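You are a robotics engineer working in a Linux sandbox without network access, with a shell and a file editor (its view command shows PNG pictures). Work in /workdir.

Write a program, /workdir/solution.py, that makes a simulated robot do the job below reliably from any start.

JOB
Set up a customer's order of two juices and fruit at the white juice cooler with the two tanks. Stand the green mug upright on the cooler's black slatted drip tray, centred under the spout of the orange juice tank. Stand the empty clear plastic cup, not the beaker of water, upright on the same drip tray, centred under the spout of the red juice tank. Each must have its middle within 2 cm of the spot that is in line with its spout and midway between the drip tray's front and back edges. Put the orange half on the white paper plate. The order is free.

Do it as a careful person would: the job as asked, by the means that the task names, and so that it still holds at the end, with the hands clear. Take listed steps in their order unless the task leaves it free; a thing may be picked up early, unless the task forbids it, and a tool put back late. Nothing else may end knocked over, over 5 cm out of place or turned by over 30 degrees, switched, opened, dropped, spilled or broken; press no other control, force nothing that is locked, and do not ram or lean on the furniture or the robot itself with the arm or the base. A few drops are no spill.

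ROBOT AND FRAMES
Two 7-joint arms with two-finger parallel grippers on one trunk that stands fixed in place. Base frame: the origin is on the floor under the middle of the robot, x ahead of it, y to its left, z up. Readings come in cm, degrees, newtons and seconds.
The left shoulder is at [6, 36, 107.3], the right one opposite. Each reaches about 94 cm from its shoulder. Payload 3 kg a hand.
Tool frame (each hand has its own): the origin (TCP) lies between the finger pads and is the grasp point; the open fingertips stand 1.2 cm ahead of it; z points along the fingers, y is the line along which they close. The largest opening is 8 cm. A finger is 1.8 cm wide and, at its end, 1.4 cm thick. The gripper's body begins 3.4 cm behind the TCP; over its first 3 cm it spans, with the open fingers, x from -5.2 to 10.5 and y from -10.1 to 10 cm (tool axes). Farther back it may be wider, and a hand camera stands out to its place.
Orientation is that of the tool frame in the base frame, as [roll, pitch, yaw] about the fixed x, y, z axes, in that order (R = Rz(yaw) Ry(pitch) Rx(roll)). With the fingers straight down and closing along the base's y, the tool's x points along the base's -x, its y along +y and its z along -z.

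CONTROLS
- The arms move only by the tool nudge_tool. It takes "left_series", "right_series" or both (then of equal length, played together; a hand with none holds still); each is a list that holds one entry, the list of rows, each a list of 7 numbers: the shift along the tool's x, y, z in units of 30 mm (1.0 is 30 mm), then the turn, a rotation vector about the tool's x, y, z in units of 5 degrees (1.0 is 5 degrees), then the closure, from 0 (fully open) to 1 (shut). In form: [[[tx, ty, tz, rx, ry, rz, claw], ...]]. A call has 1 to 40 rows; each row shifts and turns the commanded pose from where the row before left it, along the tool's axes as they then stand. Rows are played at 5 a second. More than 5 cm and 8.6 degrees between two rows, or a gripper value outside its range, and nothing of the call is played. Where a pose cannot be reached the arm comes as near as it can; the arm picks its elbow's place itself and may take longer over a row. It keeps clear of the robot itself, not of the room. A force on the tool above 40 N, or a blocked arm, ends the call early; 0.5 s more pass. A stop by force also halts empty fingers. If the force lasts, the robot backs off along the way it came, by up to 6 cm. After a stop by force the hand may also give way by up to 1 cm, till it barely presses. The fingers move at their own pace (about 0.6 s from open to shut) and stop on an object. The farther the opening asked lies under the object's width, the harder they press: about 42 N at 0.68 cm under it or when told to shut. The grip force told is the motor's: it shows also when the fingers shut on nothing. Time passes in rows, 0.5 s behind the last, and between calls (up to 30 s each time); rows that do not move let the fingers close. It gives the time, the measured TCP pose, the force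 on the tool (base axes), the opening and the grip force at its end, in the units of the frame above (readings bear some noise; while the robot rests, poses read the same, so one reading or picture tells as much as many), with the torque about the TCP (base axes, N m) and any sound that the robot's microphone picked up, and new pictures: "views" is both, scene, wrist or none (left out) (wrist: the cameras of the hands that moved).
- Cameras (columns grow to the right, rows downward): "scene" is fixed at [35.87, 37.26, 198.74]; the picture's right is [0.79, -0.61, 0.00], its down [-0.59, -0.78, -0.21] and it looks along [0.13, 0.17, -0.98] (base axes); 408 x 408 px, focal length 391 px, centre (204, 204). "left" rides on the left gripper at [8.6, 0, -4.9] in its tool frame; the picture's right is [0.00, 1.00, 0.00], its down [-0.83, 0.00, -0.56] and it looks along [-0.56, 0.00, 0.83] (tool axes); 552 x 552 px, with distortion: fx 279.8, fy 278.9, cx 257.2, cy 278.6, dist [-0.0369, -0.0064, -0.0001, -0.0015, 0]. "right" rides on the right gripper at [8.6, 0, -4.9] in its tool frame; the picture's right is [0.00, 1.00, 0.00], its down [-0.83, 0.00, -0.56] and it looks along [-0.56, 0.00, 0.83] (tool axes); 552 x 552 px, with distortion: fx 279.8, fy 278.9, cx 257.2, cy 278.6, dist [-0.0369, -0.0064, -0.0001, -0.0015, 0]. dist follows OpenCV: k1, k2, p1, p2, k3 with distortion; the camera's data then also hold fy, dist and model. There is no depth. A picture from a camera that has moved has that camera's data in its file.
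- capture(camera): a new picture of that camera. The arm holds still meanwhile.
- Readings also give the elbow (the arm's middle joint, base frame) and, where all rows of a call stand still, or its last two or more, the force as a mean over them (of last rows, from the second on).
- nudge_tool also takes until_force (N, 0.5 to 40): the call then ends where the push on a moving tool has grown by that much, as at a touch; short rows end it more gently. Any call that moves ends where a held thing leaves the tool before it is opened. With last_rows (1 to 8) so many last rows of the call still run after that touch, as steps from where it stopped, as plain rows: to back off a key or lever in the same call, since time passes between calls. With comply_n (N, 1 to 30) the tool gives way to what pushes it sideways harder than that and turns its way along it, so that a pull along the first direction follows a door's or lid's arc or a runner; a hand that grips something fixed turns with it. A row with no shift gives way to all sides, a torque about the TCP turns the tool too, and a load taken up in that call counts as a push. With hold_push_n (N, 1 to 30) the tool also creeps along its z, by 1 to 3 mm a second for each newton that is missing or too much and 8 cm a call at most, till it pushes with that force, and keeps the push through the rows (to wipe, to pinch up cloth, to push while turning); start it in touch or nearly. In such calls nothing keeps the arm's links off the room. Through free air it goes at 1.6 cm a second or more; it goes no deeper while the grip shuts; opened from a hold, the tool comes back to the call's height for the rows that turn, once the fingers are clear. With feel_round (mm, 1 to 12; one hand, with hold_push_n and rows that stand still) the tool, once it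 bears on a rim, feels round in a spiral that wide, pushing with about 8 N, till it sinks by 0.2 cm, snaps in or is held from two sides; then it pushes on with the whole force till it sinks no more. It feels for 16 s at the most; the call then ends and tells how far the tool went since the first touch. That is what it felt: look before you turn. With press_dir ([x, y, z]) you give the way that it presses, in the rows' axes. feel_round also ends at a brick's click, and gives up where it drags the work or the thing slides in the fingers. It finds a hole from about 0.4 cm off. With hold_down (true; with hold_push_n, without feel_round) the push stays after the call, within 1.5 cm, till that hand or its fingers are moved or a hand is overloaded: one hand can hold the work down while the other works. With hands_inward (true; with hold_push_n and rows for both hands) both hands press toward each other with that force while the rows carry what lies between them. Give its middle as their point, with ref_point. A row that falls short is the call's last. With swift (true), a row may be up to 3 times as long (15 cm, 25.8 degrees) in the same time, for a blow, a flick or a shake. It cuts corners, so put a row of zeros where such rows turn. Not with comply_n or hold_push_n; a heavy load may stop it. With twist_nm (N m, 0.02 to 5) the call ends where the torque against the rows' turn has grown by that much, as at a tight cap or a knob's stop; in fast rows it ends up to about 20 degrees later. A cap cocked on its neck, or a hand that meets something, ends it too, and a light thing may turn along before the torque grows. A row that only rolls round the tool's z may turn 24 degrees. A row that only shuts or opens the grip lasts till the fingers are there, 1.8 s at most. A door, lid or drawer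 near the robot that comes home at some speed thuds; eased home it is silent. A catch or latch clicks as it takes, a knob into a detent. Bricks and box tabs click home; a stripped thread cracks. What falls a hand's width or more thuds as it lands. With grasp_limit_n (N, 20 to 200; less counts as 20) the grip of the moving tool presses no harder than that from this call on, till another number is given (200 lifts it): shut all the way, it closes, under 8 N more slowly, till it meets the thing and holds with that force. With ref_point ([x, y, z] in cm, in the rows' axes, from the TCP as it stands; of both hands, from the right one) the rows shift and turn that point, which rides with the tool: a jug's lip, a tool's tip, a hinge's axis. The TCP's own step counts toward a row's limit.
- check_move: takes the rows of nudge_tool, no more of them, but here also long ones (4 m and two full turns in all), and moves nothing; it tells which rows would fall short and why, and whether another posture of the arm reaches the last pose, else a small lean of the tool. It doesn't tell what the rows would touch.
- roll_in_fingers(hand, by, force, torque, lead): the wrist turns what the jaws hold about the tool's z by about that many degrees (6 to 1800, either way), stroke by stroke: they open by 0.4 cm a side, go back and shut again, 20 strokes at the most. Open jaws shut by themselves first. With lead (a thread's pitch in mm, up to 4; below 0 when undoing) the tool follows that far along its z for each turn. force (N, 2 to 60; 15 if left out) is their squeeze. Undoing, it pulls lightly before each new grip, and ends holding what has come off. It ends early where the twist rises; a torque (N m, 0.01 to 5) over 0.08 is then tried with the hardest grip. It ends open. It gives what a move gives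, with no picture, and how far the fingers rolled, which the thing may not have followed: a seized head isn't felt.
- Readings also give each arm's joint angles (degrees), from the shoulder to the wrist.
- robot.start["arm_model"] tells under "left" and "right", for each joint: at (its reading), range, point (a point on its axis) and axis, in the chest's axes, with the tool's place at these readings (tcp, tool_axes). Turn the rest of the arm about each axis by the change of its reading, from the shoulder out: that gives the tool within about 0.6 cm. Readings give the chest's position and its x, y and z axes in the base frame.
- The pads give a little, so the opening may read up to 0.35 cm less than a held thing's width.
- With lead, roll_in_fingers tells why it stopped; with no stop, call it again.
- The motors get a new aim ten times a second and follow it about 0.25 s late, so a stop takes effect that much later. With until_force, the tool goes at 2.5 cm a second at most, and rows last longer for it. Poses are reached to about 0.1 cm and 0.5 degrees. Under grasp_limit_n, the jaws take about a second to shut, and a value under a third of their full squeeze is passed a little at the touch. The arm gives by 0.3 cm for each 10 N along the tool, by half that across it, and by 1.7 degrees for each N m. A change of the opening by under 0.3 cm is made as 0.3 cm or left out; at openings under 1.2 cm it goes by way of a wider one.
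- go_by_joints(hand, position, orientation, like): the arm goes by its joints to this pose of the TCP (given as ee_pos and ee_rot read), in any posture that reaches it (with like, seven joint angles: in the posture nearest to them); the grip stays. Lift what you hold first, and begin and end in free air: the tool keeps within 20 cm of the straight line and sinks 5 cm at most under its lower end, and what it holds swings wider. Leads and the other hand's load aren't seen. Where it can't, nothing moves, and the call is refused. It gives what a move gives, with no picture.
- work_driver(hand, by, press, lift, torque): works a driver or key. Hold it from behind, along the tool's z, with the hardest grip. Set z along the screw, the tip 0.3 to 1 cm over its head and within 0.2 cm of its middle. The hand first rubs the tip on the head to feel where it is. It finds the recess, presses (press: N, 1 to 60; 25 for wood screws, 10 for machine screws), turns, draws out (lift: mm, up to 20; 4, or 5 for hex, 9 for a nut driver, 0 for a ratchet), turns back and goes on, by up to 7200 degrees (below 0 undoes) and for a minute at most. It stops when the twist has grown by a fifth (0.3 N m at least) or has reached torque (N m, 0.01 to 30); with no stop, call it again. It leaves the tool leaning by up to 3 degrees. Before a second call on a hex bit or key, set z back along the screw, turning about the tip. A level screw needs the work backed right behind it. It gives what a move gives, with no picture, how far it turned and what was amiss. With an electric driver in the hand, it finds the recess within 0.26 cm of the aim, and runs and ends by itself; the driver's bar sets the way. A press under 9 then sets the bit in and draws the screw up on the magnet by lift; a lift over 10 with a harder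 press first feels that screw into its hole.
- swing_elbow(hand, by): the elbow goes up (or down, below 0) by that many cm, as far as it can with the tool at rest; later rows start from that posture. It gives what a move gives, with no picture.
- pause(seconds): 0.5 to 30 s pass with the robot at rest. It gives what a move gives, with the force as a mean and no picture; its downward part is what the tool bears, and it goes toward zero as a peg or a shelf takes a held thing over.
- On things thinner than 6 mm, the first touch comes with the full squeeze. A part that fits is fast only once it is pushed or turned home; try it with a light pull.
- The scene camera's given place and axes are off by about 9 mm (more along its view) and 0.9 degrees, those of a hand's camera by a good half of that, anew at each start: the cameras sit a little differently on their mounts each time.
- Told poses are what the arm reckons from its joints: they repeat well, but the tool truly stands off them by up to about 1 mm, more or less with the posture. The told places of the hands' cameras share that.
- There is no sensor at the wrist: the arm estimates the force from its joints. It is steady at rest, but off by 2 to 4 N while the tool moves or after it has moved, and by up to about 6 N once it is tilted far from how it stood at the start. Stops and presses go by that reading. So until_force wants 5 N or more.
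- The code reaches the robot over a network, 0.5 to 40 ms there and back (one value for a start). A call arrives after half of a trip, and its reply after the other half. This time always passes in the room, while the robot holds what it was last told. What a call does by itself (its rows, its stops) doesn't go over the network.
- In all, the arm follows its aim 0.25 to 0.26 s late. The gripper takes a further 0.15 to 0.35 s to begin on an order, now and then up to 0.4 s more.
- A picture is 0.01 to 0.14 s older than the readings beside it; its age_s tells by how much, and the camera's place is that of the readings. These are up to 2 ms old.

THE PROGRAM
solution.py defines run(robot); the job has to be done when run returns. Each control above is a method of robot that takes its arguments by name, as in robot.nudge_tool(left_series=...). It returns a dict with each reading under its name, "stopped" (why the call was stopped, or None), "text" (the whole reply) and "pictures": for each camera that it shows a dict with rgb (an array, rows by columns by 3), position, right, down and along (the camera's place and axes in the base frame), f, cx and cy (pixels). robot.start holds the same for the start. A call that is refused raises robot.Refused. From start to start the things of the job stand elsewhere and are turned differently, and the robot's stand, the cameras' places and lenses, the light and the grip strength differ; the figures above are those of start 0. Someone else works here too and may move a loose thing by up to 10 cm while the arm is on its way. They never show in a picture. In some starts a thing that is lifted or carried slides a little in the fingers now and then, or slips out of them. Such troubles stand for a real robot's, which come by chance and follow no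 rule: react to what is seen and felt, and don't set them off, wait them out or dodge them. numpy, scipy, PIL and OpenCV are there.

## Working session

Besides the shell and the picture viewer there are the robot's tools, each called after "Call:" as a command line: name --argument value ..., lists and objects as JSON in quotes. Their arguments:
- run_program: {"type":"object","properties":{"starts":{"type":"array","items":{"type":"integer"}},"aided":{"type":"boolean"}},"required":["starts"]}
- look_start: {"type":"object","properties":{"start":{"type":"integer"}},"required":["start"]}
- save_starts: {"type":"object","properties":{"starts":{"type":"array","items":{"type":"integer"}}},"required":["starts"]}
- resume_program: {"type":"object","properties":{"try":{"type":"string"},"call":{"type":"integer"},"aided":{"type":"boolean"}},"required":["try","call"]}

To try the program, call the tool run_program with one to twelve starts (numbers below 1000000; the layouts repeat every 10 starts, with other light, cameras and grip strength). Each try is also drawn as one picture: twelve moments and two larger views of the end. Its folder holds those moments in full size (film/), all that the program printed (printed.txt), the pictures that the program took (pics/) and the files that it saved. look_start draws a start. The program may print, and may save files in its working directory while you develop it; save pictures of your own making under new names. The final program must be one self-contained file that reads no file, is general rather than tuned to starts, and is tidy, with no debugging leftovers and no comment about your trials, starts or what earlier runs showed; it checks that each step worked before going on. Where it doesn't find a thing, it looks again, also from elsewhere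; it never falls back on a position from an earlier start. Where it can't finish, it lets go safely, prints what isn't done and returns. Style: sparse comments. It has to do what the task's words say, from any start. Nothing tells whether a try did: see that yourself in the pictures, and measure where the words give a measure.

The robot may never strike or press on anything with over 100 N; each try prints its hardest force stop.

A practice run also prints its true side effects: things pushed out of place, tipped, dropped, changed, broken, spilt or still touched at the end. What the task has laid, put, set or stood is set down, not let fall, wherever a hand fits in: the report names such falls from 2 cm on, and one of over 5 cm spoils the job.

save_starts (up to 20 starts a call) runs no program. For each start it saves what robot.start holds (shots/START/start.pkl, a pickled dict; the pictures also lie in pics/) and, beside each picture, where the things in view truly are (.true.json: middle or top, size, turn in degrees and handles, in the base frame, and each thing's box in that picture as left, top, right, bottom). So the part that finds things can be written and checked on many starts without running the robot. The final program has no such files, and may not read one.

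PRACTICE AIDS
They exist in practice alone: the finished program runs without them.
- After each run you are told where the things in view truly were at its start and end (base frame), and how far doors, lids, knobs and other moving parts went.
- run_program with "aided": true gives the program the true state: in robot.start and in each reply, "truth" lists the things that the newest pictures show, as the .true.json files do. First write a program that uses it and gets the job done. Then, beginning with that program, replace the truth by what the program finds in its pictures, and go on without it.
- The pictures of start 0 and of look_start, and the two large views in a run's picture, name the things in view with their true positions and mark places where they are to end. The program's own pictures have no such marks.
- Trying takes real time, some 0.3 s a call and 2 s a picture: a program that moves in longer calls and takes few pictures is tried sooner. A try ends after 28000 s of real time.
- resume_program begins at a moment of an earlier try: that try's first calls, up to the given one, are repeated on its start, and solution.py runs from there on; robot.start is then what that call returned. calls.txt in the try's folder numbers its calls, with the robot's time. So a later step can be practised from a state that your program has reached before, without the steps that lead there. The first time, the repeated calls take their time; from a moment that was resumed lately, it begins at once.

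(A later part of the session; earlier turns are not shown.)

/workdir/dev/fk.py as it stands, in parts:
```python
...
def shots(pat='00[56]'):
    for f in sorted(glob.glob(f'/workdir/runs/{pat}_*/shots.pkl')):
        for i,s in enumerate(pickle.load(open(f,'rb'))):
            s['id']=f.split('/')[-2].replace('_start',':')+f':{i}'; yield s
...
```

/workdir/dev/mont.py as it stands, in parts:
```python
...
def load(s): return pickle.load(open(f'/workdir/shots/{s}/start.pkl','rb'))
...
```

View /workdir/dev/v.png

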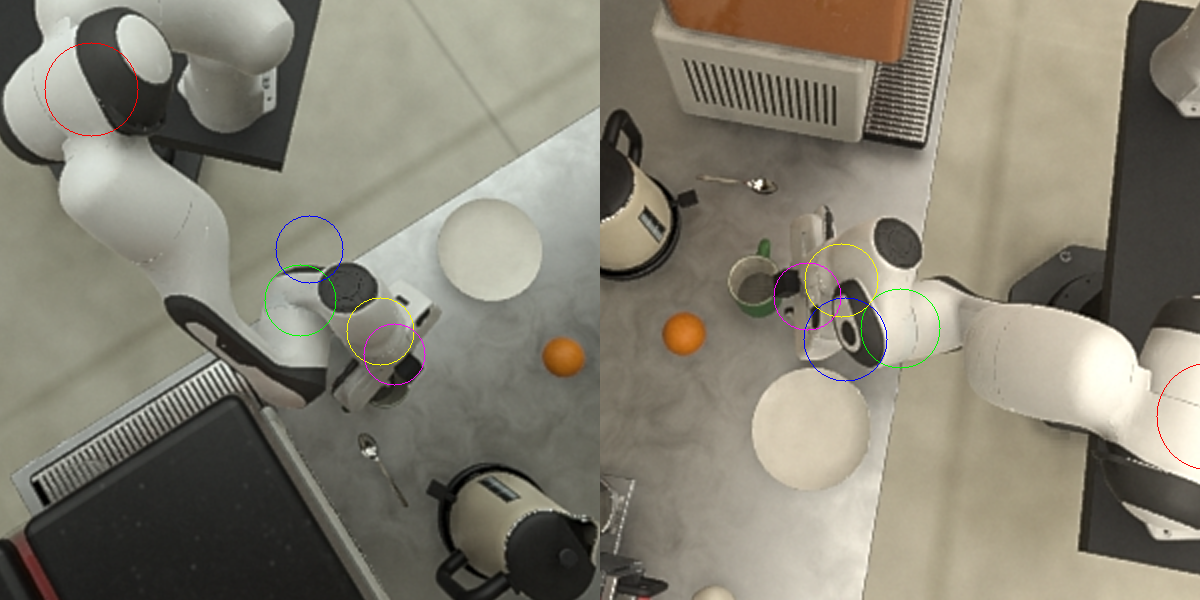

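```bash
cd /workdir && ls && wc -l src/* dev/*.py && cat src/a_head.py
```

```text
dev
pics
runs
shots
solution.py
src
start0
  151 src/a_head.py
  147 src/c_room.py
  250 src/d_job.py
   58 src/z_aid.py
   35 dev/base.py
   11 dev/cams.py
    4 dev/film.py
   28 dev/fk.py
   25 dev/geo.py
   17 dev/mont.py
   38 dev/padcal.py
    8 dev/showshots.py
   18 dev/tab.py
  790 total
"""Stands the mug and the clear cup under the juice cooler's spouts and puts the orange half on the plate.

Lengths are in cm, angles in degrees. Planning is done in the cooler's frame: the origin lies on the
floor under the middle of the drip tray, x points into the counter, y along it to the left, z up.
"""
import itertools
from collections import namedtuple

import cv2
import numpy as np
from scipy import ndimage, optimize, spatial
from scipy.spatial.transform import Rotation

HANDS = ("left", "right")
UP = np.array([0.0, 0.0, 1.0])

COUNTER_Z = 80.0
COUNTER_EDGE = -9.5
TRAY_Z = 84.2
TRAY_HALF = np.array([5.2, 19.0])
SLAT_PITCH = 1.2
PADDLE_X = 4.0
PLATE_FLOOR = 0.45
COOLER_BOXES = (
    ((-5.5, -19.3, 0.0), (6.0, 19.3, TRAY_Z)),
    ((5.7, -20.2, 0.0), (42.0, 20.2, 108.5)),
    ((-1.0, -20.6, 108.0), (38.0, 20.6, 144.0)),
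)
SPOUT_BOXES = (
    ((3.5, -1.3, 99.7), (6.0, 1.3, 108.0)),
    ((1.3, -1.3, 104.5), (4.0, 1.3, 108.0)),
)

Kind = namedtuple("Kind", "radius height ring")
KINDS = {
    "cup": Kind(3.75, 9.5, 3.62),
    "mug": Kind(3.9, 9.5, 3.7),
    "orange": Kind(3.4, 3.4, 3.4),
    "plate": Kind(8.9, 1.8, 8.85),
}
HANDLE_REACH = 7.7
CUP_TAPER = 5.5
MAX_OPENING = 8.0


class Trouble(Exception):
    """A step did not work; the job looks again and tries anew."""


def about_z(angle):
    return Rotation.from_euler("z", angle, degrees=True).as_matrix()


def toward(angle):
    angle = np.radians(angle)
    return np.stack([np.cos(angle), np.sin(angle), np.zeros_like(angle)], axis=-1)


def bearing(vector):
    return np.degrees(np.arctan2(vector[1], vector[0]))


def angle_between(a, b):
    return abs((a - b + 180) % 360 - 180)


def unit(vector):
    return vector / max(np.linalg.norm(vector), 1e-9)


def lattice(*axes):
    return np.stack(np.meshgrid(*axes, indexing="ij"), axis=-1).astype(float)


def attitude(heading, tilt, lean=0.0, camera_on_top=False):
    """Tool axes for fingers that point `tilt` off straight down, towards `heading`."""
    axes = Rotation.from_euler("yxz", [180 - tilt, lean, heading], degrees=True).as_matrix()
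    return axes @ about_z(180) if camera_on_top else axes


class Pose(namedtuple("Pose", "p R")):
    def moved(self, shift):
        return Pose(self.p + shift, self.R)

    def at(self, x=None, y=None, z=None):
        return Pose(np.array([old if new is None else new for old, new in zip(self.p, (x, y, z))]), self.R)

    def out(self, points):
        return points @ self.R.T + self.p

    def into(self, points):
        return (points - self.p) @ self.R

    def turn_to(self, other):
        return Rotation.from_matrix(self.R.T @ other.R).as_rotvec()

    def steps_to(self, other, step, turn):
        spin = self.turn_to(other)
        count = max(np.linalg.norm(other.p - self.p) / step, np.degrees(np.linalg.norm(spin)) / turn)
        count = max(1, int(np.ceil(count)))
        return [Pose(self.p + (other.p - self.p) * part, self.R @ Rotation.from_rotvec(spin * part).as_matrix())
                for part in np.arange(1, count + 1) / count]

    def along(self, way, step, turn):
        return [pose for a, b in zip([self, *way], way) for pose in a.steps_to(b, step, turn)]


class Thing(namedtuple("Thing", "name foot handle", defaults=(None,))):
    """`foot` is the middle of the underside, `handle` the bearing of the mug's handle."""

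    @property
    def kind(self):
        return KINDS[self.name]

    def pillars(self):
        """Upright cylinders (foot, radius, height) that enclose it."""
        body = [(self.foot, self.kind.radius, self.kind.height)]
        if self.handle is None:
            return body
        return body + [(self.foot + reach * toward(self.handle), 1.0, 9.0) for reach in (5.0, HANDLE_REACH - 1.0)]

    def points(self):
        ring = toward(np.arange(0, 360, 30.0))
        return np.vstack([foot + radius * ring + z * UP
                          for foot, radius, height in self.pillars() for z in (0, height / 2, height)])


# ---------------------------------------------------------------- the robot's shape

def box_points(low, high, step=2.0):
    return lattice(*[np.linspace(a, b, 2 + int((b - a) / step)) for a, b in zip(low, high)]).reshape(-1, 3)


PALM = box_points((-2.0, -10.1, -10.0), (2.0, 10.1, -3.5), 2.6)
HAND_POINTS = np.vstack([
    PALM,
    box_points((-5.2, -1.7, -8.3), (-3.0, 1.7, -4.3)),
    [(x, y, z) for x, z in ((5.0, -7.8), (7.5, -6.3), (9.2, -4.6), (10.6, -6.6), (9.0, -8.2)) for y in (-1.6, 1.6)],
])
WRIST_BALLS = np.array([(0, 0, -13, 4.7), (0, 0, -17, 4.7), (0, 0, -21, 4.7), (0, 0, -25, 4.7), (0, -7, -14, 2.8)])
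WRIST_BACK, WRIST_OFFSET, UPPER_ARM, FOREARM, ARM_RADIUS = 20.7, 8.8, 32.66, 39.28, 6.0


def finger_parts(opening):
    """Corner points of both fingers' tips and shanks in the tool frame."""
    parts = []
    for side in (-1, 1):
        tip = lattice((-0.9, 0.9), opening / 2 + np.array([0.0, 1.45]), (-0.6, 1.2)).reshape(-1, 3)
        knuckle = lattice((-1.2, 1.2), opening / 2 + np.array([0.9, 2.7]), (-3.4, -2.0)).reshape(-1, 3)
        parts += [tip * (1, side, 1), np.vstack([tip[(tip[:, 2] < 0) & (tip[:, 1] > opening / 2)], knuckle]) * (1, side, 1)]
    return parts
```

```bash
cd /workdir && cat src/c_room.py
```

```text
# ---------------------------------------------------------------- what is in the way

class Room:
    """Distances to the cooler, to the job's things and to whatever else stands on the counter."""

    CELL = 1.5
    VOXELS = lattice(np.arange(COUNTER_EDGE, 63, CELL), np.arange(21, 116, CELL),
                     np.arange(COUNTER_Z + 2.5, 106, CELL)).reshape(-1, 3)

    def __init__(self):
        self.spouts = {}
        self.things = {}
        self.clutter = spatial.cKDTree(self.VOXELS[self.VOXELS[:, 2] < 96])

    def boxes(self):
        return [*COOLER_BOXES, *((np.add(low, (0, y, 0)), np.add(high, (0, y, 0)))
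                                 for y in self.spouts.values() for low, high in SPOUT_BOXES)]

    def distance(self, points, skip=()):
        least = np.full(len(points), 99.0)
        for low, high in self.boxes():
            beyond = np.maximum(low - points, points - high)
            least = np.minimum(least, np.linalg.norm(np.maximum(beyond, 0), axis=1) + np.minimum(beyond.max(1), 0))
        for thing in self.things.values():
            for foot, radius, height in () if thing.name in skip else thing.pillars():
                beyond = np.c_[np.linalg.norm((points - foot)[:, :2], axis=1) - radius, points[:, 2] - foot[2] - height]
                least = np.minimum(least, np.linalg.norm(np.maximum(beyond, 0), axis=1) + np.minimum(beyond.max(1), 0))
        return np.minimum(least, self.clutter.query(points, distance_upper_bound=12)[0] - self.CELL / 2)

    def over_counter(self, points):
        return np.hypot(np.maximum(COUNTER_EDGE - points[:, 0], 0), np.maximum(points[:, 2] - COUNTER_Z, 0))


# ---------------------------------------------------------------- moving

class Arm:
    def __init__(self, job, hand):
        self.job, self.hand = job, hand
        self.claw = 0.0
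        self.load = None
        self.parked = False
        self.camera_fix = None

    def reading(self, name):
        return self.job.state[f"{self.hand}_{name}"]

    @property
    def pose(self):
        axes = Rotation.from_euler("xyz", self.reading("ee_rot"), degrees=True).as_matrix()
        return Pose(self.job.site.into(np.array(self.reading("ee_pos"))), self.job.site.R.T @ axes)

    @property
    def shoulder(self):
        start = self.job.robot.start
        return self.job.site.into(np.add(start["chest position"], start["arm_model"][self.hand]["point"][0]))

    def wrist(self, pose, shoulder):
        flange = pose.p - WRIST_BACK * pose.R[:, 2]
        inward = shoulder - flange
        return flange + WRIST_OFFSET * unit(inward - pose.R[:, 2] * (inward @ pose.R[:, 2]))

    def ease(self, pose):
        """How far the arm is from being fully folded or fully stretched."""
        shoulder = self.shoulder
        span = np.linalg.norm(self.wrist(pose, shoulder) - shoulder)
        return min(span - 18.0, UPPER_ARM + FOREARM - span)

    def forearm(self, pose, shoulder):
        wrist = self.wrist(pose, shoulder)
        span, line = np.linalg.norm(wrist - shoulder), unit(wrist - shoulder)
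        ahead = np.clip((span ** 2 + UPPER_ARM ** 2 - FOREARM ** 2) / (2 * span), -UPPER_ARM, UPPER_ARM)
        elbow = shoulder + ahead * line + np.sqrt(UPPER_ARM ** 2 - ahead ** 2) * unit(UP - line * line[2])
        return np.linspace(wrist, elbow, 7)

    def clearance(self, poses, opening, skip=(), load=None):
        """The least gap that the hand, the forearm and the load keep over these poses."""
        room, shoulder = self.job.room, self.shoulder
        small = np.vstack([*finger_parts(opening), *([] if load is None else [load])])
        hand = np.vstack([pose.out(HAND_POINTS) for pose in poses])
        balls = np.vstack([np.r_[pose.out(WRIST_BALLS[:, :3]), self.forearm(pose, shoulder)] for pose in poses])
        radii = np.tile(np.r_[WRIST_BALLS[:, 3], [ARM_RADIUS] * 7], len(poses))
        return min(room.distance(np.vstack([hand, *(pose.out(small) for pose in poses)]), skip).min(),
                   (room.distance(balls, skip) - radii).min(),
                   room.over_counter(hand).min(), (room.over_counter(balls) - radii).min())

    def rows(self, poses):
        return [[*map(float, a.into(b.p) / 3), *map(float, np.degrees(a.turn_to(b)) / 5), self.claw]
                for a, b in zip([self.pose, *poses], poses)]

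    def can_follow(self, way):
        try:
            reply = self.job.robot.check_move(**{f"{self.hand}_series": [self.rows(way)]})
        except self.job.robot.Refused:
            return False
        return "fall short" not in reply["text"]

    def play(self, rows, **options):
        self.parked = False
        for first in range(0, len(rows), 40):
            self.job.state = self.job.robot.nudge_tool(**{f"{self.hand}_series": [rows[first:first + 40]]}, **options)
            if self.job.state["stopped"]:
                return self.job.state["stopped"]
        return None

    def move(self, way, step=4.0, **options):
        """Follows the way and tells why it was stopped, if it was."""
        return self.play(self.rows(self.pose.along(way, step, 1.9 * step)), **options)

    def arrived(self, pose, within=0.6):
        now = self.pose
        return np.linalg.norm(now.p - pose.p) < within and np.degrees(np.linalg.norm(now.turn_to(pose))) < 5 * within

    def go(self, way, step=4.0, within=0.6):
        stopped = self.move(way, step)
        if not stopped and not self.arrived(way[-1], within / 2):
            stopped = self.move(way[-1:], step / 2)
        if stopped or not self.arrived(way[-1], within):
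            raise Trouble(f"the {self.hand} hand did not get there: {stopped or 'out of reach'}")

    def set_opening(self, opening, **options):
        self.claw = 1 - opening / MAX_OPENING
        self.play([[0, 0, 0, 0, 0, 0, self.claw]] * 3, **options)

    def ways_to(self, goal):
        """Ways for the empty hand: direct, over the top, and round through the aisle."""
        start = self.pose
        high = max(start.p[2], goal.p[2])
        shapes = [[start, goal], [start, start.at(z=high), goal.at(z=high), goal]]
        for z, lane in itertools.product((high, max(high, 110) + 2), (None, -14.0, -22.0)):
            first, last = (pose.at(x=lane and min(lane, pose.p[0]), z=z) for pose in (start, goal))
            shapes += [[start, first, last, goal], [start, start.at(z=z), first, last, goal.at(z=z), goal]]
        for shape in shapes:
            half = len(shape) // 2
            before, after = shape[half - 1], shape[half]
            middle = before.steps_to(after, np.inf, 0.51 * np.degrees(np.linalg.norm(before.turn_to(after))) + 0.1)[0]
            yield [*shape[1:half], middle, *shape[half:]]
            if np.linalg.norm(before.turn_to(after)) > np.radians(100):
                yield [*shape[1:half], Pose(middle.p, middle.R @ about_z(180)), *shape[half:]]

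    def route(self, goal, then=(), gap=2.0):
        """A clear way to `goal` from which the arm can also follow `then`, or None."""
        start, opening = self.pose, self.reading("width")
        gap = min(gap, self.clearance([start], opening) - 0.3, self.clearance([goal], opening) - 0.3)
        clear = (way for way in self.ways_to(goal) if self.clearance(start.along(way, 2.5, 10), opening) > gap)
        return next((way for way in itertools.islice(clear, 4) if self.can_follow([*way, *then])), None)
```

```bash
cd /workdir && cat src/d_job.py src/z_aid.py
```

```text
# ---------------------------------------------------------------- choosing grips

Style = namedtuple("Style", "tilt side camera_on_top cost")
WALL_STYLES = [Style(tilt, side, False, cost) for tilt, cost in ((30, 0.0), (22, 0.4), (38, 0.8)) for side in (1, -1)]
DOME_STYLES = [Style(0, 0, False, 0.0), Style(18, 0, False, 0.3), Style(25, 0, True, 0.6), Style(40, 0, True, 0.9)]
PINCH_DEPTH = 1.6
APPROACH_OPENING = {"cup": 3.6, "mug": 3.6, "orange": MAX_OPENING}
GRIP_FORCE = {"cup": 20, "mug": 200, "orange": 20}
CAMERA_AT = np.array([8.6, 0.0, -4.9])


def grip_pose(thing, heading, style):
    """Vessels are pinched by their wall, the orange is taken across its base."""
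    if thing.name == "orange":
        tilt = np.radians(style.tilt)
        return Pose(thing.foot + (0.2 + 1.2 * np.cos(tilt) + 0.9 * np.sin(tilt)) * UP,
                    attitude(heading, style.tilt, camera_on_top=style.camera_on_top))
    taper = CUP_TAPER if thing.name == "cup" else 0.0
    wall = thing.kind.ring - PINCH_DEPTH * np.tan(np.radians(taper))
    return Pose(thing.foot + style.side * wall * toward(heading + 90.0) + (thing.kind.height - PINCH_DEPTH) * UP,
                attitude(heading, style.tilt, -style.side * taper))


class Plan(namedtuple("Plan", "arm thing spot style heading last_heading")):
    @property
    def landed(self):
        """The thing at its spot. The mug's axis and the middle of its outline straddle the spot."""
        if self.thing.handle is None:
            return Thing(self.thing.name, self.spot)
        handle = self.thing.handle + self.last_heading - self.heading
        return Thing("mug", self.spot - (HANDLE_REACH - self.thing.kind.radius) / 4 * toward(handle), handle)

    @property
    def pick(self):
        return grip_pose(self.thing, self.heading, self.style)

    @property
    def place(self):
        return grip_pose(self.landed, self.last_heading, self.style)

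    @property
    def hover(self):
        pick = self.pick
        if self.thing.name == "orange":
            return pick.moved(3 * UP - 10 * pick.R[:, 2])
        return pick.moved(11 * UP - 2 * toward(self.heading))

    @property
    def descent(self):
        return [self.pick.moved(4.5 * UP), self.pick]

    @property
    def opening(self):
        return APPROACH_OPENING[self.thing.name]

    def carries(self):
        """Ways from the pick to just above the spot, the low ones first."""
        pick, place = self.pick, self.place
        load = pick.into(self.thing.points())
        shut = 6.8 if self.thing.name == "orange" else 0.5
        for rise in (2.2, 4.5, 7.5, 11.0):
            z = max(pick.p[2], place.p[2]) + rise
            first, last = pick.at(z=z), place.at(z=z)
            middle = first.steps_to(last, np.linalg.norm(last.p - first.p) * 0.51 + 0.1, np.inf)[0]
            shapes = [[]] + [[middle.moved(far * toward(way))] for far in (5, 10) for way in range(0, 360, 90)]
            for lane in place.p[0] - np.array([0.0, 3.0, 6.0, 10.5]):
                shapes += [[Pose(first.at(x=lane, y=y).p, last.R), last.at(x=lane)] for y in (first.p[1], middle.p[1])]
                shapes += [[first.at(x=lane), last.at(x=lane)]]
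            for shape in sorted(shapes, key=lambda s: length_of([first, *s, last])):
                way = [*shape, last, place.moved(2.2 * UP)]
                poses = [first, *first.along(way, 2.0, 8)]
                if (min(map(self.arm.ease, poses)) > 0
                        and self.arm.clearance(poses, shut, [self.thing.name], load) > 0.9):
                    yield [first, *way]


def length_of(way):
    return sum(np.linalg.norm(b.p - a.p) for a, b in zip(way, way[1:]))


def ranked_plans(arm, thing, spot):
    """Grips that can take the thing and set it down at the spot, as (score, plan)."""
    dome = thing.name == "orange"
    headings = np.arange(-90.0, 91, 15)
    skip = [thing.name]
    found = []
    for style in DOME_STYLES if dome else WALL_STYLES:
        at_spot = {}
        for heading in headings:
            plan = Plan(arm, thing, spot, style, heading, heading)
            if thing.handle is not None and angle_between(thing.handle, heading + 90 * style.side) < 60:
                continue
            ease = min(arm.ease(plan.pick), arm.ease(plan.hover))
            gap = ease > 0 and arm.clearance([plan.hover, *plan.descent], plan.opening, skip)
            if gap < 0.3:
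                continue
            for last_heading in headings[np.abs(headings - heading) <= 60]:
                plan = plan._replace(last_heading=last_heading)
                if last_heading not in at_spot:
                    poses = [plan.place, plan.place.moved(4.5 * UP)]
                    at_spot[last_heading] = arm.ease(plan.place), arm.clearance(poses, plan.opening, skip + ["plate"])
                last_ease, last_gap = at_spot[last_heading]
                if last_ease < 0 or last_gap < 0.5:
                    continue
                last_gap = min(last_gap, arm.job.room.distance(plan.landed.points() + 4 * UP, skip + ["plate"]).min())
                if last_gap > 0.5:
                    score = (2 * np.log(min(gap, 4.0)) + 2 * np.log(min(last_gap, 2.0)) - style.cost
                             + np.log(min(ease, 8) + 0.3) + np.log(min(last_ease, 8) + 0.3)
                             - 0.006 * (abs(last_heading - heading) + abs(last_heading)))
                    found.append((score, plan))
    return found


def viewpoint(target, heading, tilt, distance):
    """A pose from which the hand's camera has the target clear of the fingers."""
    axes, slant = attitude(heading, tilt), np.radians(tilt + 23)
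    camera = target + distance * (np.cos(slant) * UP - np.sin(slant) * toward(heading))
    return Pose(camera - axes @ CAMERA_AT, axes)


# ---------------------------------------------------------------- the job

class Job:
    def __init__(self, robot):
        self.robot = robot
        self.state = robot.start
        self.site = Pose(np.zeros(3), np.eye(3))
        self.room = Room()
        self.arms = [Arm(self, hand) for hand in HANDS]

    def park(self, arm):
        side = 1 if arm.hand == "left" else -1
        for x, y, z, heading in ((32, 68, 118, 20), (15, 78, 118, 45), (38, 52, 120, 0), (0, 80, 122, 70)):
            pose = Pose(self.site.into(np.array([x, side * y, z], float)), self.site.R.T @ attitude(side * heading, 0))
            way = not arm.parked and arm.clearance([pose], MAX_OPENING) > 4 and arm.route(pose)
            if way:
                arm.go(way, within=3.0)
                arm.parked = True

    def make_room_for(self, arm):
        self.park(self.arms[1 - self.arms.index(arm)])

    def look(self, target, heading, tilts, distance):
        """Takes a hand's camera to about this view of the target."""
        options = []
        for arm, turn, tilt, scale in itertools.product(self.arms, (0, -15, 15, -30, 30, -45, 45), tilts, (1, 0.85)):
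            pose = viewpoint(np.array(target, float), heading + turn, tilt, distance * scale)
            ease = arm.ease(pose)
            if ease > 1 and arm.clearance([pose], arm.reading("width")) > 3:
                cost = abs(turn) / 15 + tilts.index(tilt) + 5 * (1 - scale) + 1.5 * arm.parked - 0.3 * min(ease, 10)
                options.append((cost, arm, pose))
        for _, arm, pose in sorted(options, key=lambda option: option[0])[:12]:
            self.make_room_for(arm)
            way = arm.route(pose)
            if way:
                arm.go(way, within=3.0)
                return self.picture(arm)
        return None

    def spot_for(self, name):
        if name == "orange":
            return self.room.things["plate"].foot + PLATE_FLOOR * UP
        return np.array([0.0, self.room.spouts["orange" if name == "mug" else "red"], TRAY_Z])

    def workable(self, plan):
        """The way to the plan's hover pose, if the arm can do all of the plan."""
        carry = next(plan.carries(), None)
        if carry is None:
            return None
        self.make_room_for(plan.arm)
        return plan.arm.route(plan.hover, [*plan.descent, *carry, plan.place, plan.place.moved(4.5 * UP)])

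    def choose(self, thing, spot):
        plans = sorted((entry for arm in self.arms for entry in ranked_plans(arm, thing, spot)), key=lambda e: -e[0])
        tried = []
        for score, plan in plans:
            like = (plan.arm, plan.style)
            if tried.count(like) < 2 and len(tried) < 16:
                tried.append(like)
                way = self.workable(plan)
                self.note(f"plan {thing.name} {plan.arm.hand} {plan.style} {plan.heading} {plan.last_heading} score {score:.2f} of {len(plans)} ok {way is not None}")
                if way:
                    return plan, way
        raise Trouble(f"no way found to move the {thing.name}")

    def approach(self, name, spot):
        """Brings a hand above the thing and gives a plan that fits where it is now."""
        for _ in range(4):
            plan, way = self.choose(self.room.things[name], spot())
            plan.arm.set_opening(plan.opening)
            plan.arm.go(way)
            seen = self.close_look(plan)
            self.room.things[name] = seen
            if np.linalg.norm(seen.foot - plan.thing.foot) < 1.0:
                return plan._replace(thing=seen)
        raise Trouble(f"the {name} does not stay put")

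    def holds(self, plan):
        low, high = (5.0, 7.5) if plan.thing.name == "orange" else (0.12, 1.6)
        return low < plan.arm.reading("width") < high

    def pick_up(self, plan):
        arm, name = plan.arm, plan.thing.name
        arm.go(plan.descent[:1], step=2.5)
        stopped = arm.move([plan.pick], step=0.5, until_force=8)
        if stopped and not arm.arrived(plan.pick, 0.5):
            arm.move([arm.pose.moved(5 * UP)], step=1.5)
            raise Trouble(f"the fingers met something on the way down to the {name}")
        arm.set_opening(0.0, grasp_limit_n=GRIP_FORCE[name])
        self.note("gripped", arm)
        if not self.holds(plan):
            self.let_go(plan)
            raise Trouble(f"the grip missed the {name}")

    def let_go(self, plan):
        plan.arm.set_opening(plan.opening)
        plan.arm.move([plan.arm.pose.moved(4.5 * UP)], step=1.0)

    def carry(self, plan):
        arm = plan.arm
        way = next(plan.carries(), None)
        if way is None:
            self.let_go(plan)
            raise Trouble(f"no clear way for the {plan.thing.name}")
        for leg, step in ((way[:1], 1.0), (way[1:], 2.0)):
            stopped = arm.move(leg, step)
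            self.note(f"carried {stopped}", arm)
            if stopped or not self.holds(plan):
                self.let_go(plan)
                raise Trouble(f"lost the {plan.thing.name}: {stopped}")

    def set_down(self, plan):
        arm = plan.arm
        bottom = plan.place.moved(-0.7 * UP)
        for _ in range(4):
            before = arm.pose.p[2]
            stopped = arm.move([bottom], step=0.25, until_force=5)
            self.note(f"down {stopped}", arm)
            if not stopped or arm.pose.p[2] < plan.place.p[2] + 0.4 or before - arm.pose.p[2] < 0.3:
                break
        self.let_go(plan)
        self.room.things[plan.thing.name] = plan.landed

    def transfer(self, name):
        plan = self.approach(name, lambda: self.spot_for(name))
        self.pick_up(plan)
        self.carry(plan)
        self.set_down(plan)


import pickle, time
SHOTS=[]; T0=time.time()
NAMES={'mug':'mug','clear drink cup':'cup','orange half':'orange','paper plate':'plate'}
def _truth(job,st):
    for t in st.get('truth',[]): job.T[t['name']]=t
def true_thing(job,name):
    t=[v for k,v in job.T.items() if NAMES.get(k)==name][0]
    c=job.site.into(np.array(t['centre'])); c[2]=t['foot_top_z'][0]
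    if name!='mug': return Thing(name,c)
    h=t['yaw']-bearing(job.site.R[:,0])
    return Thing(name,c-1.9*toward(h),h)
def note(job,msg,arm=None):
    if arm: _truth(job,job.state); msg+=f" | {arm.pose.p.round(2)} w {arm.reading('width')} f {arm.reading('finger_force')} F {arm.reading('ft_force')} q {arm.reading('joint angles')}"
    print(f"[{job.state['time_s']:.0f}/{time.time()-T0:.0f}]",msg.replace('; the commanded pose now lies on the row\'s line, as far along as the tool got','').replace('the force on the tool changed by as much as was asked','touch'),file=open('log.txt','a'))
def picture(job,arm,tag=None):
    cam=arm.hand if arm else 'scene'
    o=job.robot.capture(camera=cam); _truth(job,o)
    SHOTS.append(dict(pic=dict(o['pictures'][cam]),cam=cam,tag=tag or job.tag,truth=dict(job.T),st={k:v for k,v in job.state.items() if k not in('pictures','truth','text','arm_model')},site=tuple(job.site)))
    return True
def show(job,name):
    t=[v for k,v in job.T.items() if NAMES.get(k)==name][0]; th=true_thing(job,name)
    job.note(f"   true {name} foot {th.foot.round(2)} h {th.handle} tilt {t['tilt']}")
def close_look(job,plan):
    job.picture(plan.arm,'hover '+plan.thing.name); return true_thing(job,plan.thing.name)
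Job.note=note; Job.picture=picture; Job.close_look=close_look
def run(robot):
    job=Job(robot); job.T={}; _truth(job,robot.start)
    L,R=job.T['left juice cooler drip tray'],job.T['right juice cooler drip tray']
    o=(np.array(L['top'])+R['top'])/2; o[2]=0
    job.site=Pose(o,about_z(L['yaw']+90)); job.room.spouts={'orange':10.,'red':-10.}
    for c in('scene','left','right'): SHOTS.append(dict(pic=dict(robot.start['pictures'][c]),cam=c,tag='start',truth=dict(job.T),st={k:v for k,v in job.state.items() if k not in('pictures','truth','text','arm_model')},site=tuple(job.site)))
    try:
        job.tag='front'; job.note(f"front {job.look((2,0,96),0,(30,20,40),38)}")
        job.picture(None,'scene')
        job.tag='survey'
        for t,h in(((8,36,80),-15),((28,50,80),20),((14,68,80),0),((28,62,80),-30)):
            job.note(f"survey {job.look(t,h,(0,15,30),45)}",job.arms[0])
        job.room.clutter=spatial.cKDTree(np.vstack([Room.VOXELS[(np.hypot(Room.VOXELS[:,0]-x,Room.VOXELS[:,1]-y)<r)&(Room.VOXELS[:,2]<z)] for x,y,r,z in((43,41,8.5,104),(48,66,4,92),(35,82,6,92))]))
        for n in KINDS: job.room.things[n]=true_thing(job,n)
        for n in('cup','mug','orange'):
            for attempt in range(3):
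                try:
                    plan=job.approach(n,lambda: job.spot_for(n)); show(job,n)
                    job.pick_up(plan); job.picture(plan.arm,'gripped '+n); show(job,n)
                    job.carry(plan); job.picture(plan.arm,'held '+n); show(job,n)
                    job.set_down(plan); job.picture(plan.arm,'released '+n); show(job,n)
                    job.tag='check '+n
                    for tilts in((0,10,20),(30,40)): job.note(f"check {job.look(plan.landed.foot+4*UP,0,tilts,26)}")
                    break
                except Trouble as e:
                    job.note(f'TROUBLE {e}'); job.picture(None,'trouble'); job.picture(plan.arm,'trouble'); show(job,n)
                    for m in KINDS: job.room.things[m]=true_thing(job,m)
        for a in job.arms: job.park(a)
        job.picture(None,'end')
    finally:
        pickle.dump(SHOTS,open('shots.pkl','wb'))
```

```bash
cd /workdir && cat dev/fk.py dev/geo.py dev/mont.py dev/padcal.py dev/showshots.py dev/base.py dev/film.py && ls runs runs/006_start30 && ls shots/0 shots/0/*
```

```text
import numpy as np,pickle,glob
from scipy.spatial.transform import Rotation as Rot
from mont import load
M=load(0)['arm_model']
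def fk(h,q):
    m=M[h]; R=np.eye(3); t=np.array([0,0,107.3]); P=[];A=[]
    for p,a,d in zip(m['point'],m['axis'],np.radians(np.array(q)-m['at'])):
        p=np.array(p);a=np.array(a); P.append(R@p+t); A.append(R@a)
        r=Rot.from_rotvec(a/np.linalg.norm(a)*d).as_matrix(); t=t+R@(p-r@p); R=R@r
    return np.array(P),np.array(A),R@m['tcp']+t
def shots(pat='00[56]'):
    for f in sorted(glob.glob(f'/workdir/runs/{pat}_*/shots.pkl')):
        for i,s in enumerate(pickle.load(open(f,'rb'))):
            s['id']=f.split('/')[-2].replace('_start',':')+f':{i}'; yield s
U=lambda v:v/np.linalg.norm(v)
if __name__=='__main__':
    np.set_printoptions(precision=0,suppress=True)
    out={}
    for s in shots():
        h=s['cam']
        if h=='scene' or s['tag']=='start': continue
        q=s['st'][h+'_joint angles']; P,A,T=fk(h,q); S,E,W=P[0],P[3],P[4]
        l=U(W-S); top=U(np.array([0,0,1])-l*l[2]); e=U(E-S-l*((E-S)@l)); sw=np.degrees(np.arctan2(np.cross(top,e)@l,top@e))*(1 if h=='right' else -1)
        out.setdefault(s['tag'].split()[0],[]).append(int(sw))
        if s['id'].startswith('006:30') and 'gripped mug' in s['tag']:
            o,R=s['site']; print(s['id'],'W',(W-o)@R,'E',(E-o)@R,'ax6',(A[5]@R*10),'T',(T-o)@R,q)
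    for k,v in out.items(): print(k,sorted(v))
    for h in M: print(h, M[h]['axis'][5], M[h]['at'])
import numpy as np, cv2, pickle
from scipy.spatial.transform import Rotation as Rot
def K(p): return np.array([[p['f'],0,p['cx']],[0,p.get('fy',p['f']),p['cy']],[0,0,1.]])
def Rm(p): return np.array([p['right'],p['down'],p['along']])
def proj(p,X):
    X=np.atleast_2d(X).astype(float); c=(X-p['position'])@Rm(p).T
    return cv2.projectPoints(c,np.zeros(3),np.zeros(3),K(p),np.array(p.get('dist',np.zeros(5)),float))[0][:,0]
def ray(p,uv):
    u=cv2.undistortPoints(np.array(uv,float).reshape(-1,1,2),K(p),np.array(p.get('dist',np.zeros(5)),float))[:,0]
    return np.c_[u,np.ones(len(u))]@Rm(p)
def hit(p,uv,axis,val):
    d=ray(p,uv); t=(val-p['position'][axis])/d[:,axis]; return p['position']+d*t[:,None]
def ortho(p,o,a,b,ra,rb,s):
    A,B=np.meshgrid(np.arange(ra[0],ra[1],1/s),np.arange(rb[1],rb[0],-1/s))
    X=o+A[...,None]*a+B[...,None]*b
    uv=proj(p,X.reshape(-1,3)).reshape(*A.shape,2).astype(np.float32)
    im=cv2.remap(p['rgb'][...,::-1],uv[...,0],uv[...,1],cv2.INTER_CUBIC)
    st=1 if ra[1]-ra[0]<26 else 5
    for v in range(int(np.ceil(ra[0]/st))*st,int(ra[1]),st):
        x=int((v-ra[0])*s); cv2.line(im,(x,0),(x,8),(0,0,255),1); 
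        if v%(2*st)==0: cv2.putText(im,str(v),(x-6,20),0,0.4,(0,0,255),1); 
        for w in range(int(np.ceil(rb[0]/st))*st,int(rb[1]),st): cv2.circle(im,(x,int((rb[1]-w)*s)),1,(0,0,255),-1)
    for w in range(int(np.ceil(rb[0]/st))*st,int(rb[1]),st):
        if w%(2*st)==0: cv2.putText(im,str(w),(0,int((rb[1]-w)*s)+4),0,0.4,(0,0,255),1)
    return im
import pickle, cv2, numpy as np, sys
def load(s): return pickle.load(open(f'/workdir/shots/{s}/start.pkl','rb'))
def mont(ims, cols):
    h=max(i.shape[0] for i in ims); w=max(i.shape[1] for i in ims)
    rows=(len(ims)+cols-1)//cols
    M=np.zeros((rows*h,cols*w,3),np.uint8)
    for k,i in enumerate(ims):
        M[k//cols*h:k//cols*h+i.shape[0],k%cols*w:k%cols*w+i.shape[1]]=i
    return M
if __name__=='__main__':
    for cam in ['scene','left','right']:
        ims=[]
        for s in range(10):
            im=load(s)['pictures'][cam]['rgb'][...,::-1].copy()
            cv2.putText(im,str(s),(5,25),0,0.9,(0,0,255),2)
            ims.append(im)
        cv2.imwrite(f'/workdir/dev/m_{cam}.png',mont(ims,4))
from geo import *
from mont import *
from scipy import ndimage, optimize
import sys
def outline(dims,w=8.0):
    xh,yo,z0,z1=dims; P=[];Q=[]
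    for s in(-1,1):
        o=s*(w/2+yo); i=s*(w/2+0.35)
        c=np.array([[xh,i,z1],[xh,o,z1],[xh,o,z0],[-xh,o,z0],[-xh,i,z0]])
        for a,b,n in zip(c,c[1:],(4,10,10,4)):
            t=np.linspace(0.15,0.85,n)[:,None]; P.append(a+(b-a)*t); Q.append(a+(b-a)*(t+0.05*s))
    return np.vstack(P),np.vstack(Q)
def prep(s,h):
    d=load(s); p=d['pictures'][h]; R=Rot.from_euler('xyz',d[h+'_ee_rot'],degrees=True).as_matrix()
    g=np.log(p['rgb'].mean(2)+8).astype(np.float32)
    return p,R,np.array(d[h+'_ee_pos']),g,d[h+'_width']
def score(D,dims,f,G):
    p,R,t,g,w=D; P,Q=outline(dims,w)
    q=dict(p); A=Rm(p); q['position']=p['position']+f[:3]@A
    A=Rot.from_euler('z',f[3],degrees=True).as_matrix()@A; q['right'],q['down'],q['along']=A
    uv=proj(q,np.vstack([P,Q])@R.T+t); a=uv[:len(P)]; e=uv[len(P):]-a; n=np.c_[e[:,1],-e[:,0]]/np.linalg.norm(e,axis=1)[:,None]
    s=lambda x: ndimage.map_coordinates(G,x.T[::-1],order=1,mode='nearest')
    return np.tanh((s(a+1.5*n)-s(a-1.5*n))/0.8).mean()
def fit(D,dims):
    G=cv2.GaussianBlur(D[3],(0,0),3); r=np.arange(-.9,.91,.3)
    f=max(([a,b,c,0] for a in r for b in r for c in r),key=lambda f:score(D,dims,np.array(f),G)); f=np.array(f,float)
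    for sg in(3,1):
        G=cv2.GaussianBlur(D[3],(0,0),sg)
        o=optimize.minimize(lambda f:-score(D,dims,f,G),f,method='Nelder-Mead',options=dict(initial_simplex=np.vstack([f,f+np.diag([.1,.1,.1,.4])]),xatol=2e-3,fatol=1e-4)); f=o.x
    return f,-o.fun,G
if __name__=='__main__':
    np.set_printoptions(precision=2,suppress=True)
    Ds=[prep(s,h) for s in range(20) for h in('left','right')]
    dims=np.array([0.87,1.05,-0.6,1.2])
    for it in range(3):
        F=[fit(D,dims) for D in Ds]; A=np.array([f[0] for f in F]); print(dims,'mean',A.mean(0),'sd',A.std(0),'score',np.min([f[1] for f in F]),np.mean([f[1] for f in F]))
        o=optimize.minimize(lambda d:-np.mean([score(D,d,f[0],f[2]) for D,f in zip(Ds,F)]),dims,method='Nelder-Mead',options=dict(xatol=2e-3,fatol=1e-4)); dims=o.x
    print(np.c_[A,[f[1] for f in F]][:12])
import sys,pickle,cv2,glob
from mont import mont
S=pickle.load(open(glob.glob(f'/workdir/runs/{sys.argv[1]}_*')[0]+'/shots.pkl','rb'))
idx=[int(a) for a in sys.argv[3:]] or range(len(S))
ims=[]
for i in idx:
    im=cv2.resize(S[i]['pic']['rgb'][::-1,::-1,::-1],(400,400),interpolation=cv2.INTER_AREA); cv2.putText(im,f"{i} {S[i]['tag']}",(5,18),0,0.6,(0,0,255),2); ims.append(im)
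cv2.imwrite('/workdir/dev/v.png',mont(ims,int(sys.argv[2])))
import numpy as np, cv2, pickle
from scipy.spatial.transform import Rotation as Rot
def rz(a): return Rot.from_euler('z',a,degrees=True).as_matrix()
def tool_rot(heading,tilt,roll=0):
    return rz(heading)@Rot.from_euler('y',180-tilt,degrees=True).as_matrix()@rz(roll)
class Bot:
    def __init__(s,robot):
        s.r=robot; s.st=robot.start; s.claw={'left':0,'right':0}; s.shots=[]
    def pose(s,h):
        return np.array(s.st[h+'_ee_pos']),Rot.from_euler('xyz',s.st[h+'_ee_rot'],degrees=True).as_matrix()
    def rows(s,h,way,step=4.0,turn=7.5):
        p,R=s.pose(h); rows=[]
        for q,Q in way:
            q=np.array(q,float); w=Rot.from_matrix(R.T@Q).as_rotvec()
            n=max(1,int(np.ceil(max(np.linalg.norm(q-p)/step,np.degrees(np.linalg.norm(w))/turn))))
            for i in range(n):
                Ri=R@Rot.from_rotvec(w*i/n).as_matrix()
                rows.append([*(Ri.T@(q-p)/n/3),*(np.degrees(w)/n/5),s.claw[h]])
            p,R=q,Q
        return [[float(v) for v in r] for r in rows]
    def move(s,h,way,step=4.0,**k):
        rows=s.rows(h,way,step)
        for i in range(0,len(rows),40):
            s.st=s.r.nudge_tool(**{h+'_series':[rows[i:i+40]]},**k)
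            if s.st['stopped']: print('stopped',s.st['stopped']); break
        p,R=s.pose(h); print(h,'at',p.round(2),'err',(p-way[-1][0]).round(2),np.degrees(Rot.from_matrix(R.T@way[-1][1]).magnitude()).round(1),s.st[h+'_joint angles'],'F',s.st[h+'_ft_force'],'t',s.st['time_s'])
    def grip(s,h,c,**k):
        s.claw[h]=c
        s.st=s.r.nudge_tool(**{h+'_series':[[[0,0,0,0,0,0,c]]*3]},**k)
        print('grip',s.st[h+'_width'],s.st[h+'_finger_force'],s.st['stopped'])
    def snap(s,c):
        o=s.r.capture(camera=c); p=dict(o['pictures'][c]); p['cam']=c
        p['st']={k:v for k,v in o.items() if k!='pictures'}
        s.shots.append(p); return p
    def save(s): pickle.dump(s.shots,open('shots.pkl','wb'))
import sys,glob,cv2
from mont import mont
ims=[cv2.resize(cv2.imread(f),(500,500),interpolation=cv2.INTER_CUBIC) for f in sys.argv[1:]]
cv2.imwrite('/workdir/dev/v.png',mont(ims,3))
runs:
002_start4
003_start5
004_start5
005_start25
006_start30
006_start31
006_start32
006_start33
006_start34
006_start36
006_start37
006_start38
006_start39

runs/006_start30:
calls.txt
film
film.png
log.txt
pics
printed.txt
shots.pkl
solution.py
shots/0/start.pkl

shots/0:
pics
start.pkl

shots/0/pics:
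000_left.json
000_left.png
000_left.true.json
000_right.json
000_right.png
000_right.true.json
000_scene.json
000_scene.png
000_scene.true.json
```

```bash
cd /workdir && python3 -c "
import pickle,json
S=pickle.load(open('runs/005_start25/shots.pkl','rb'))
for i,s in enumerate(S): print(i,s['cam'],s['tag'],s['pic']['rgb'].shape)
print({k:v for k,v in S[3]['pic'].items() if k!='rgb'})
for k,v in S[0]['truth'].items(): print(k,{a:b for a,b in v.items() if a not in ('name',)})
" | cut -c1-260
```

```text
0 scene start (408, 408, 3)
1 left start (552, 552, 3)
2 right start (552, 552, 3)
3 right front (552, 552, 3)
4 scene scene (408, 408, 3)
5 right survey (552, 552, 3)
6 right survey (552, 552, 3)
7 left survey (552, 552, 3)
8 left survey (552, 552, 3)
9 right hover cup (552, 552, 3)
10 right gripped cup (552, 552, 3)
11 right held cup (552, 552, 3)
12 right released cup (552, 552, 3)
13 right check cup (552, 552, 3)
14 right check cup (552, 552, 3)
15 left hover mug (552, 552, 3)
16 left gripped mug (552, 552, 3)
17 left held mug (552, 552, 3)
18 left released mug (552, 552, 3)
19 left check mug (552, 552, 3)
20 left check mug (552, 552, 3)
21 left hover orange (552, 552, 3)
22 left gripped orange (552, 552, 3)
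23 left held orange (552, 552, 3)
24 left released orange (552, 552, 3)
25 left check orange (552, 552, 3)
26 left check orange (552, 552, 3)
27 scene end (408, 408, 3)
{'position': array([ 28.16, -27.09, 118.81]), 'right': array([-0.0021,  1.    ,  0.0059]), 'down': array([ 0.4352, -0.0044,  0.9003]), 'along': array([ 0.9003,  0.0044, -0.4352]), 'f': 279.8, 'cx': 257.2, 'cy': 278.6, 'fy': 278.9, 'dist': array([-0.0369, -0.00
mug {'centre': [59.8, 13.0, 84.7], 'size': [11.6, 7.8, 9.5], 'yaw': -90.0, 'tilt': 0, 'foot_top_z': [80.0, 89.5], 'handles': [[59.8, 7.7, 85.5]]}
left juice cooler drip tray {'top': [56.5, -17.0, 84.2], 'size': [15.0, 9.0], 'yaw': -90.0}
clear drink cup {'centre': [55.4, -2.0, 84.8], 'size': [7.4, 7.2, 9.5], 'yaw': -103.0, 'tilt': 0, 'foot_top_z': [80.0, 89.5]}
right juice cooler drip tray {'top': [56.5, -37.0, 84.2], 'size': [15.0, 9.0], 'yaw': -90.0}
orange half {'centre': [94.7, 28.6, 81.7], 'size': [6.8, 6.8, 3.4], 'yaw': 113.0, 'tilt': 0, 'foot_top_z': [80.0, 83.4]}
paper plate {'centre': [64.3, 47.7, 80.9], 'size': [18.0, 17.5, 1.8], 'yaw': 129.0, 'tilt': 0, 'foot_top_z': [80.0, 81.8]}
left juice cooler paddle {'centre': [60.6, -17.0, 103.6], 'handles': [[60.3, -17.0, 102.1]], 'moves': 'turns', 'axis': [0.0, -1.0, 0.0], 'pivot': [60.8, -17.0, 107.3], 'now': -0.0, 'shut_open': [0.0, 22.0]}
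right juice cooler paddle {'centre': [60.6, -37.0, 103.6], 'handles': [[60.3, -37.0, 102.1]], 'moves': 'turns', 'axis': [0.0, -1.0, 0.0], 'pivot': [60.8, -37.0, 107.3], 'now': -0.0, 'shut_open': [0.0, 22.0]}
teaspoon {'centre': [81.0, 3.0, 80.7], 'size': [14.0, 2.9, 1.4], 'yaw': -180.0, 'tilt': 0, 'foot_top_z': [80.0, 81.4], 'handles': [[82.9, 3.0, 80.7]]}
kettle lid {'centre': [97.0, 13.5, 101.5], 'handles': [[97.0, 15.1, 103.8]], 'moves': 'turns', 'axis': [1.0, 0.0, 0.0], 'pivot': [97.0, 7.7, 101.5], 'now': -0.0, 'shut_open': [0.0, 82.0]}
kettle switch {'centre': [87.3, 8.3, 83.8], 'handles': [[86.9, 8.0, 84.2]], 'moves': 'turns', 'axis': [0.5, -0.87, 0.0], 'pivot': [90.7, 10.2, 83.8], 'now': 0.0, 'shut_open': [0.0, 14.0]}
```

```bash
cd /workdir/dev && python3 showshots.py 005 4 0 3 4 5 6 7 8 9 11 12 13 14 15 17 19 20 && cp v.png v1.png && python3 showshots.py 005 4 21 22 23 24 25 26 27 1 
```

```text
(no output)
```

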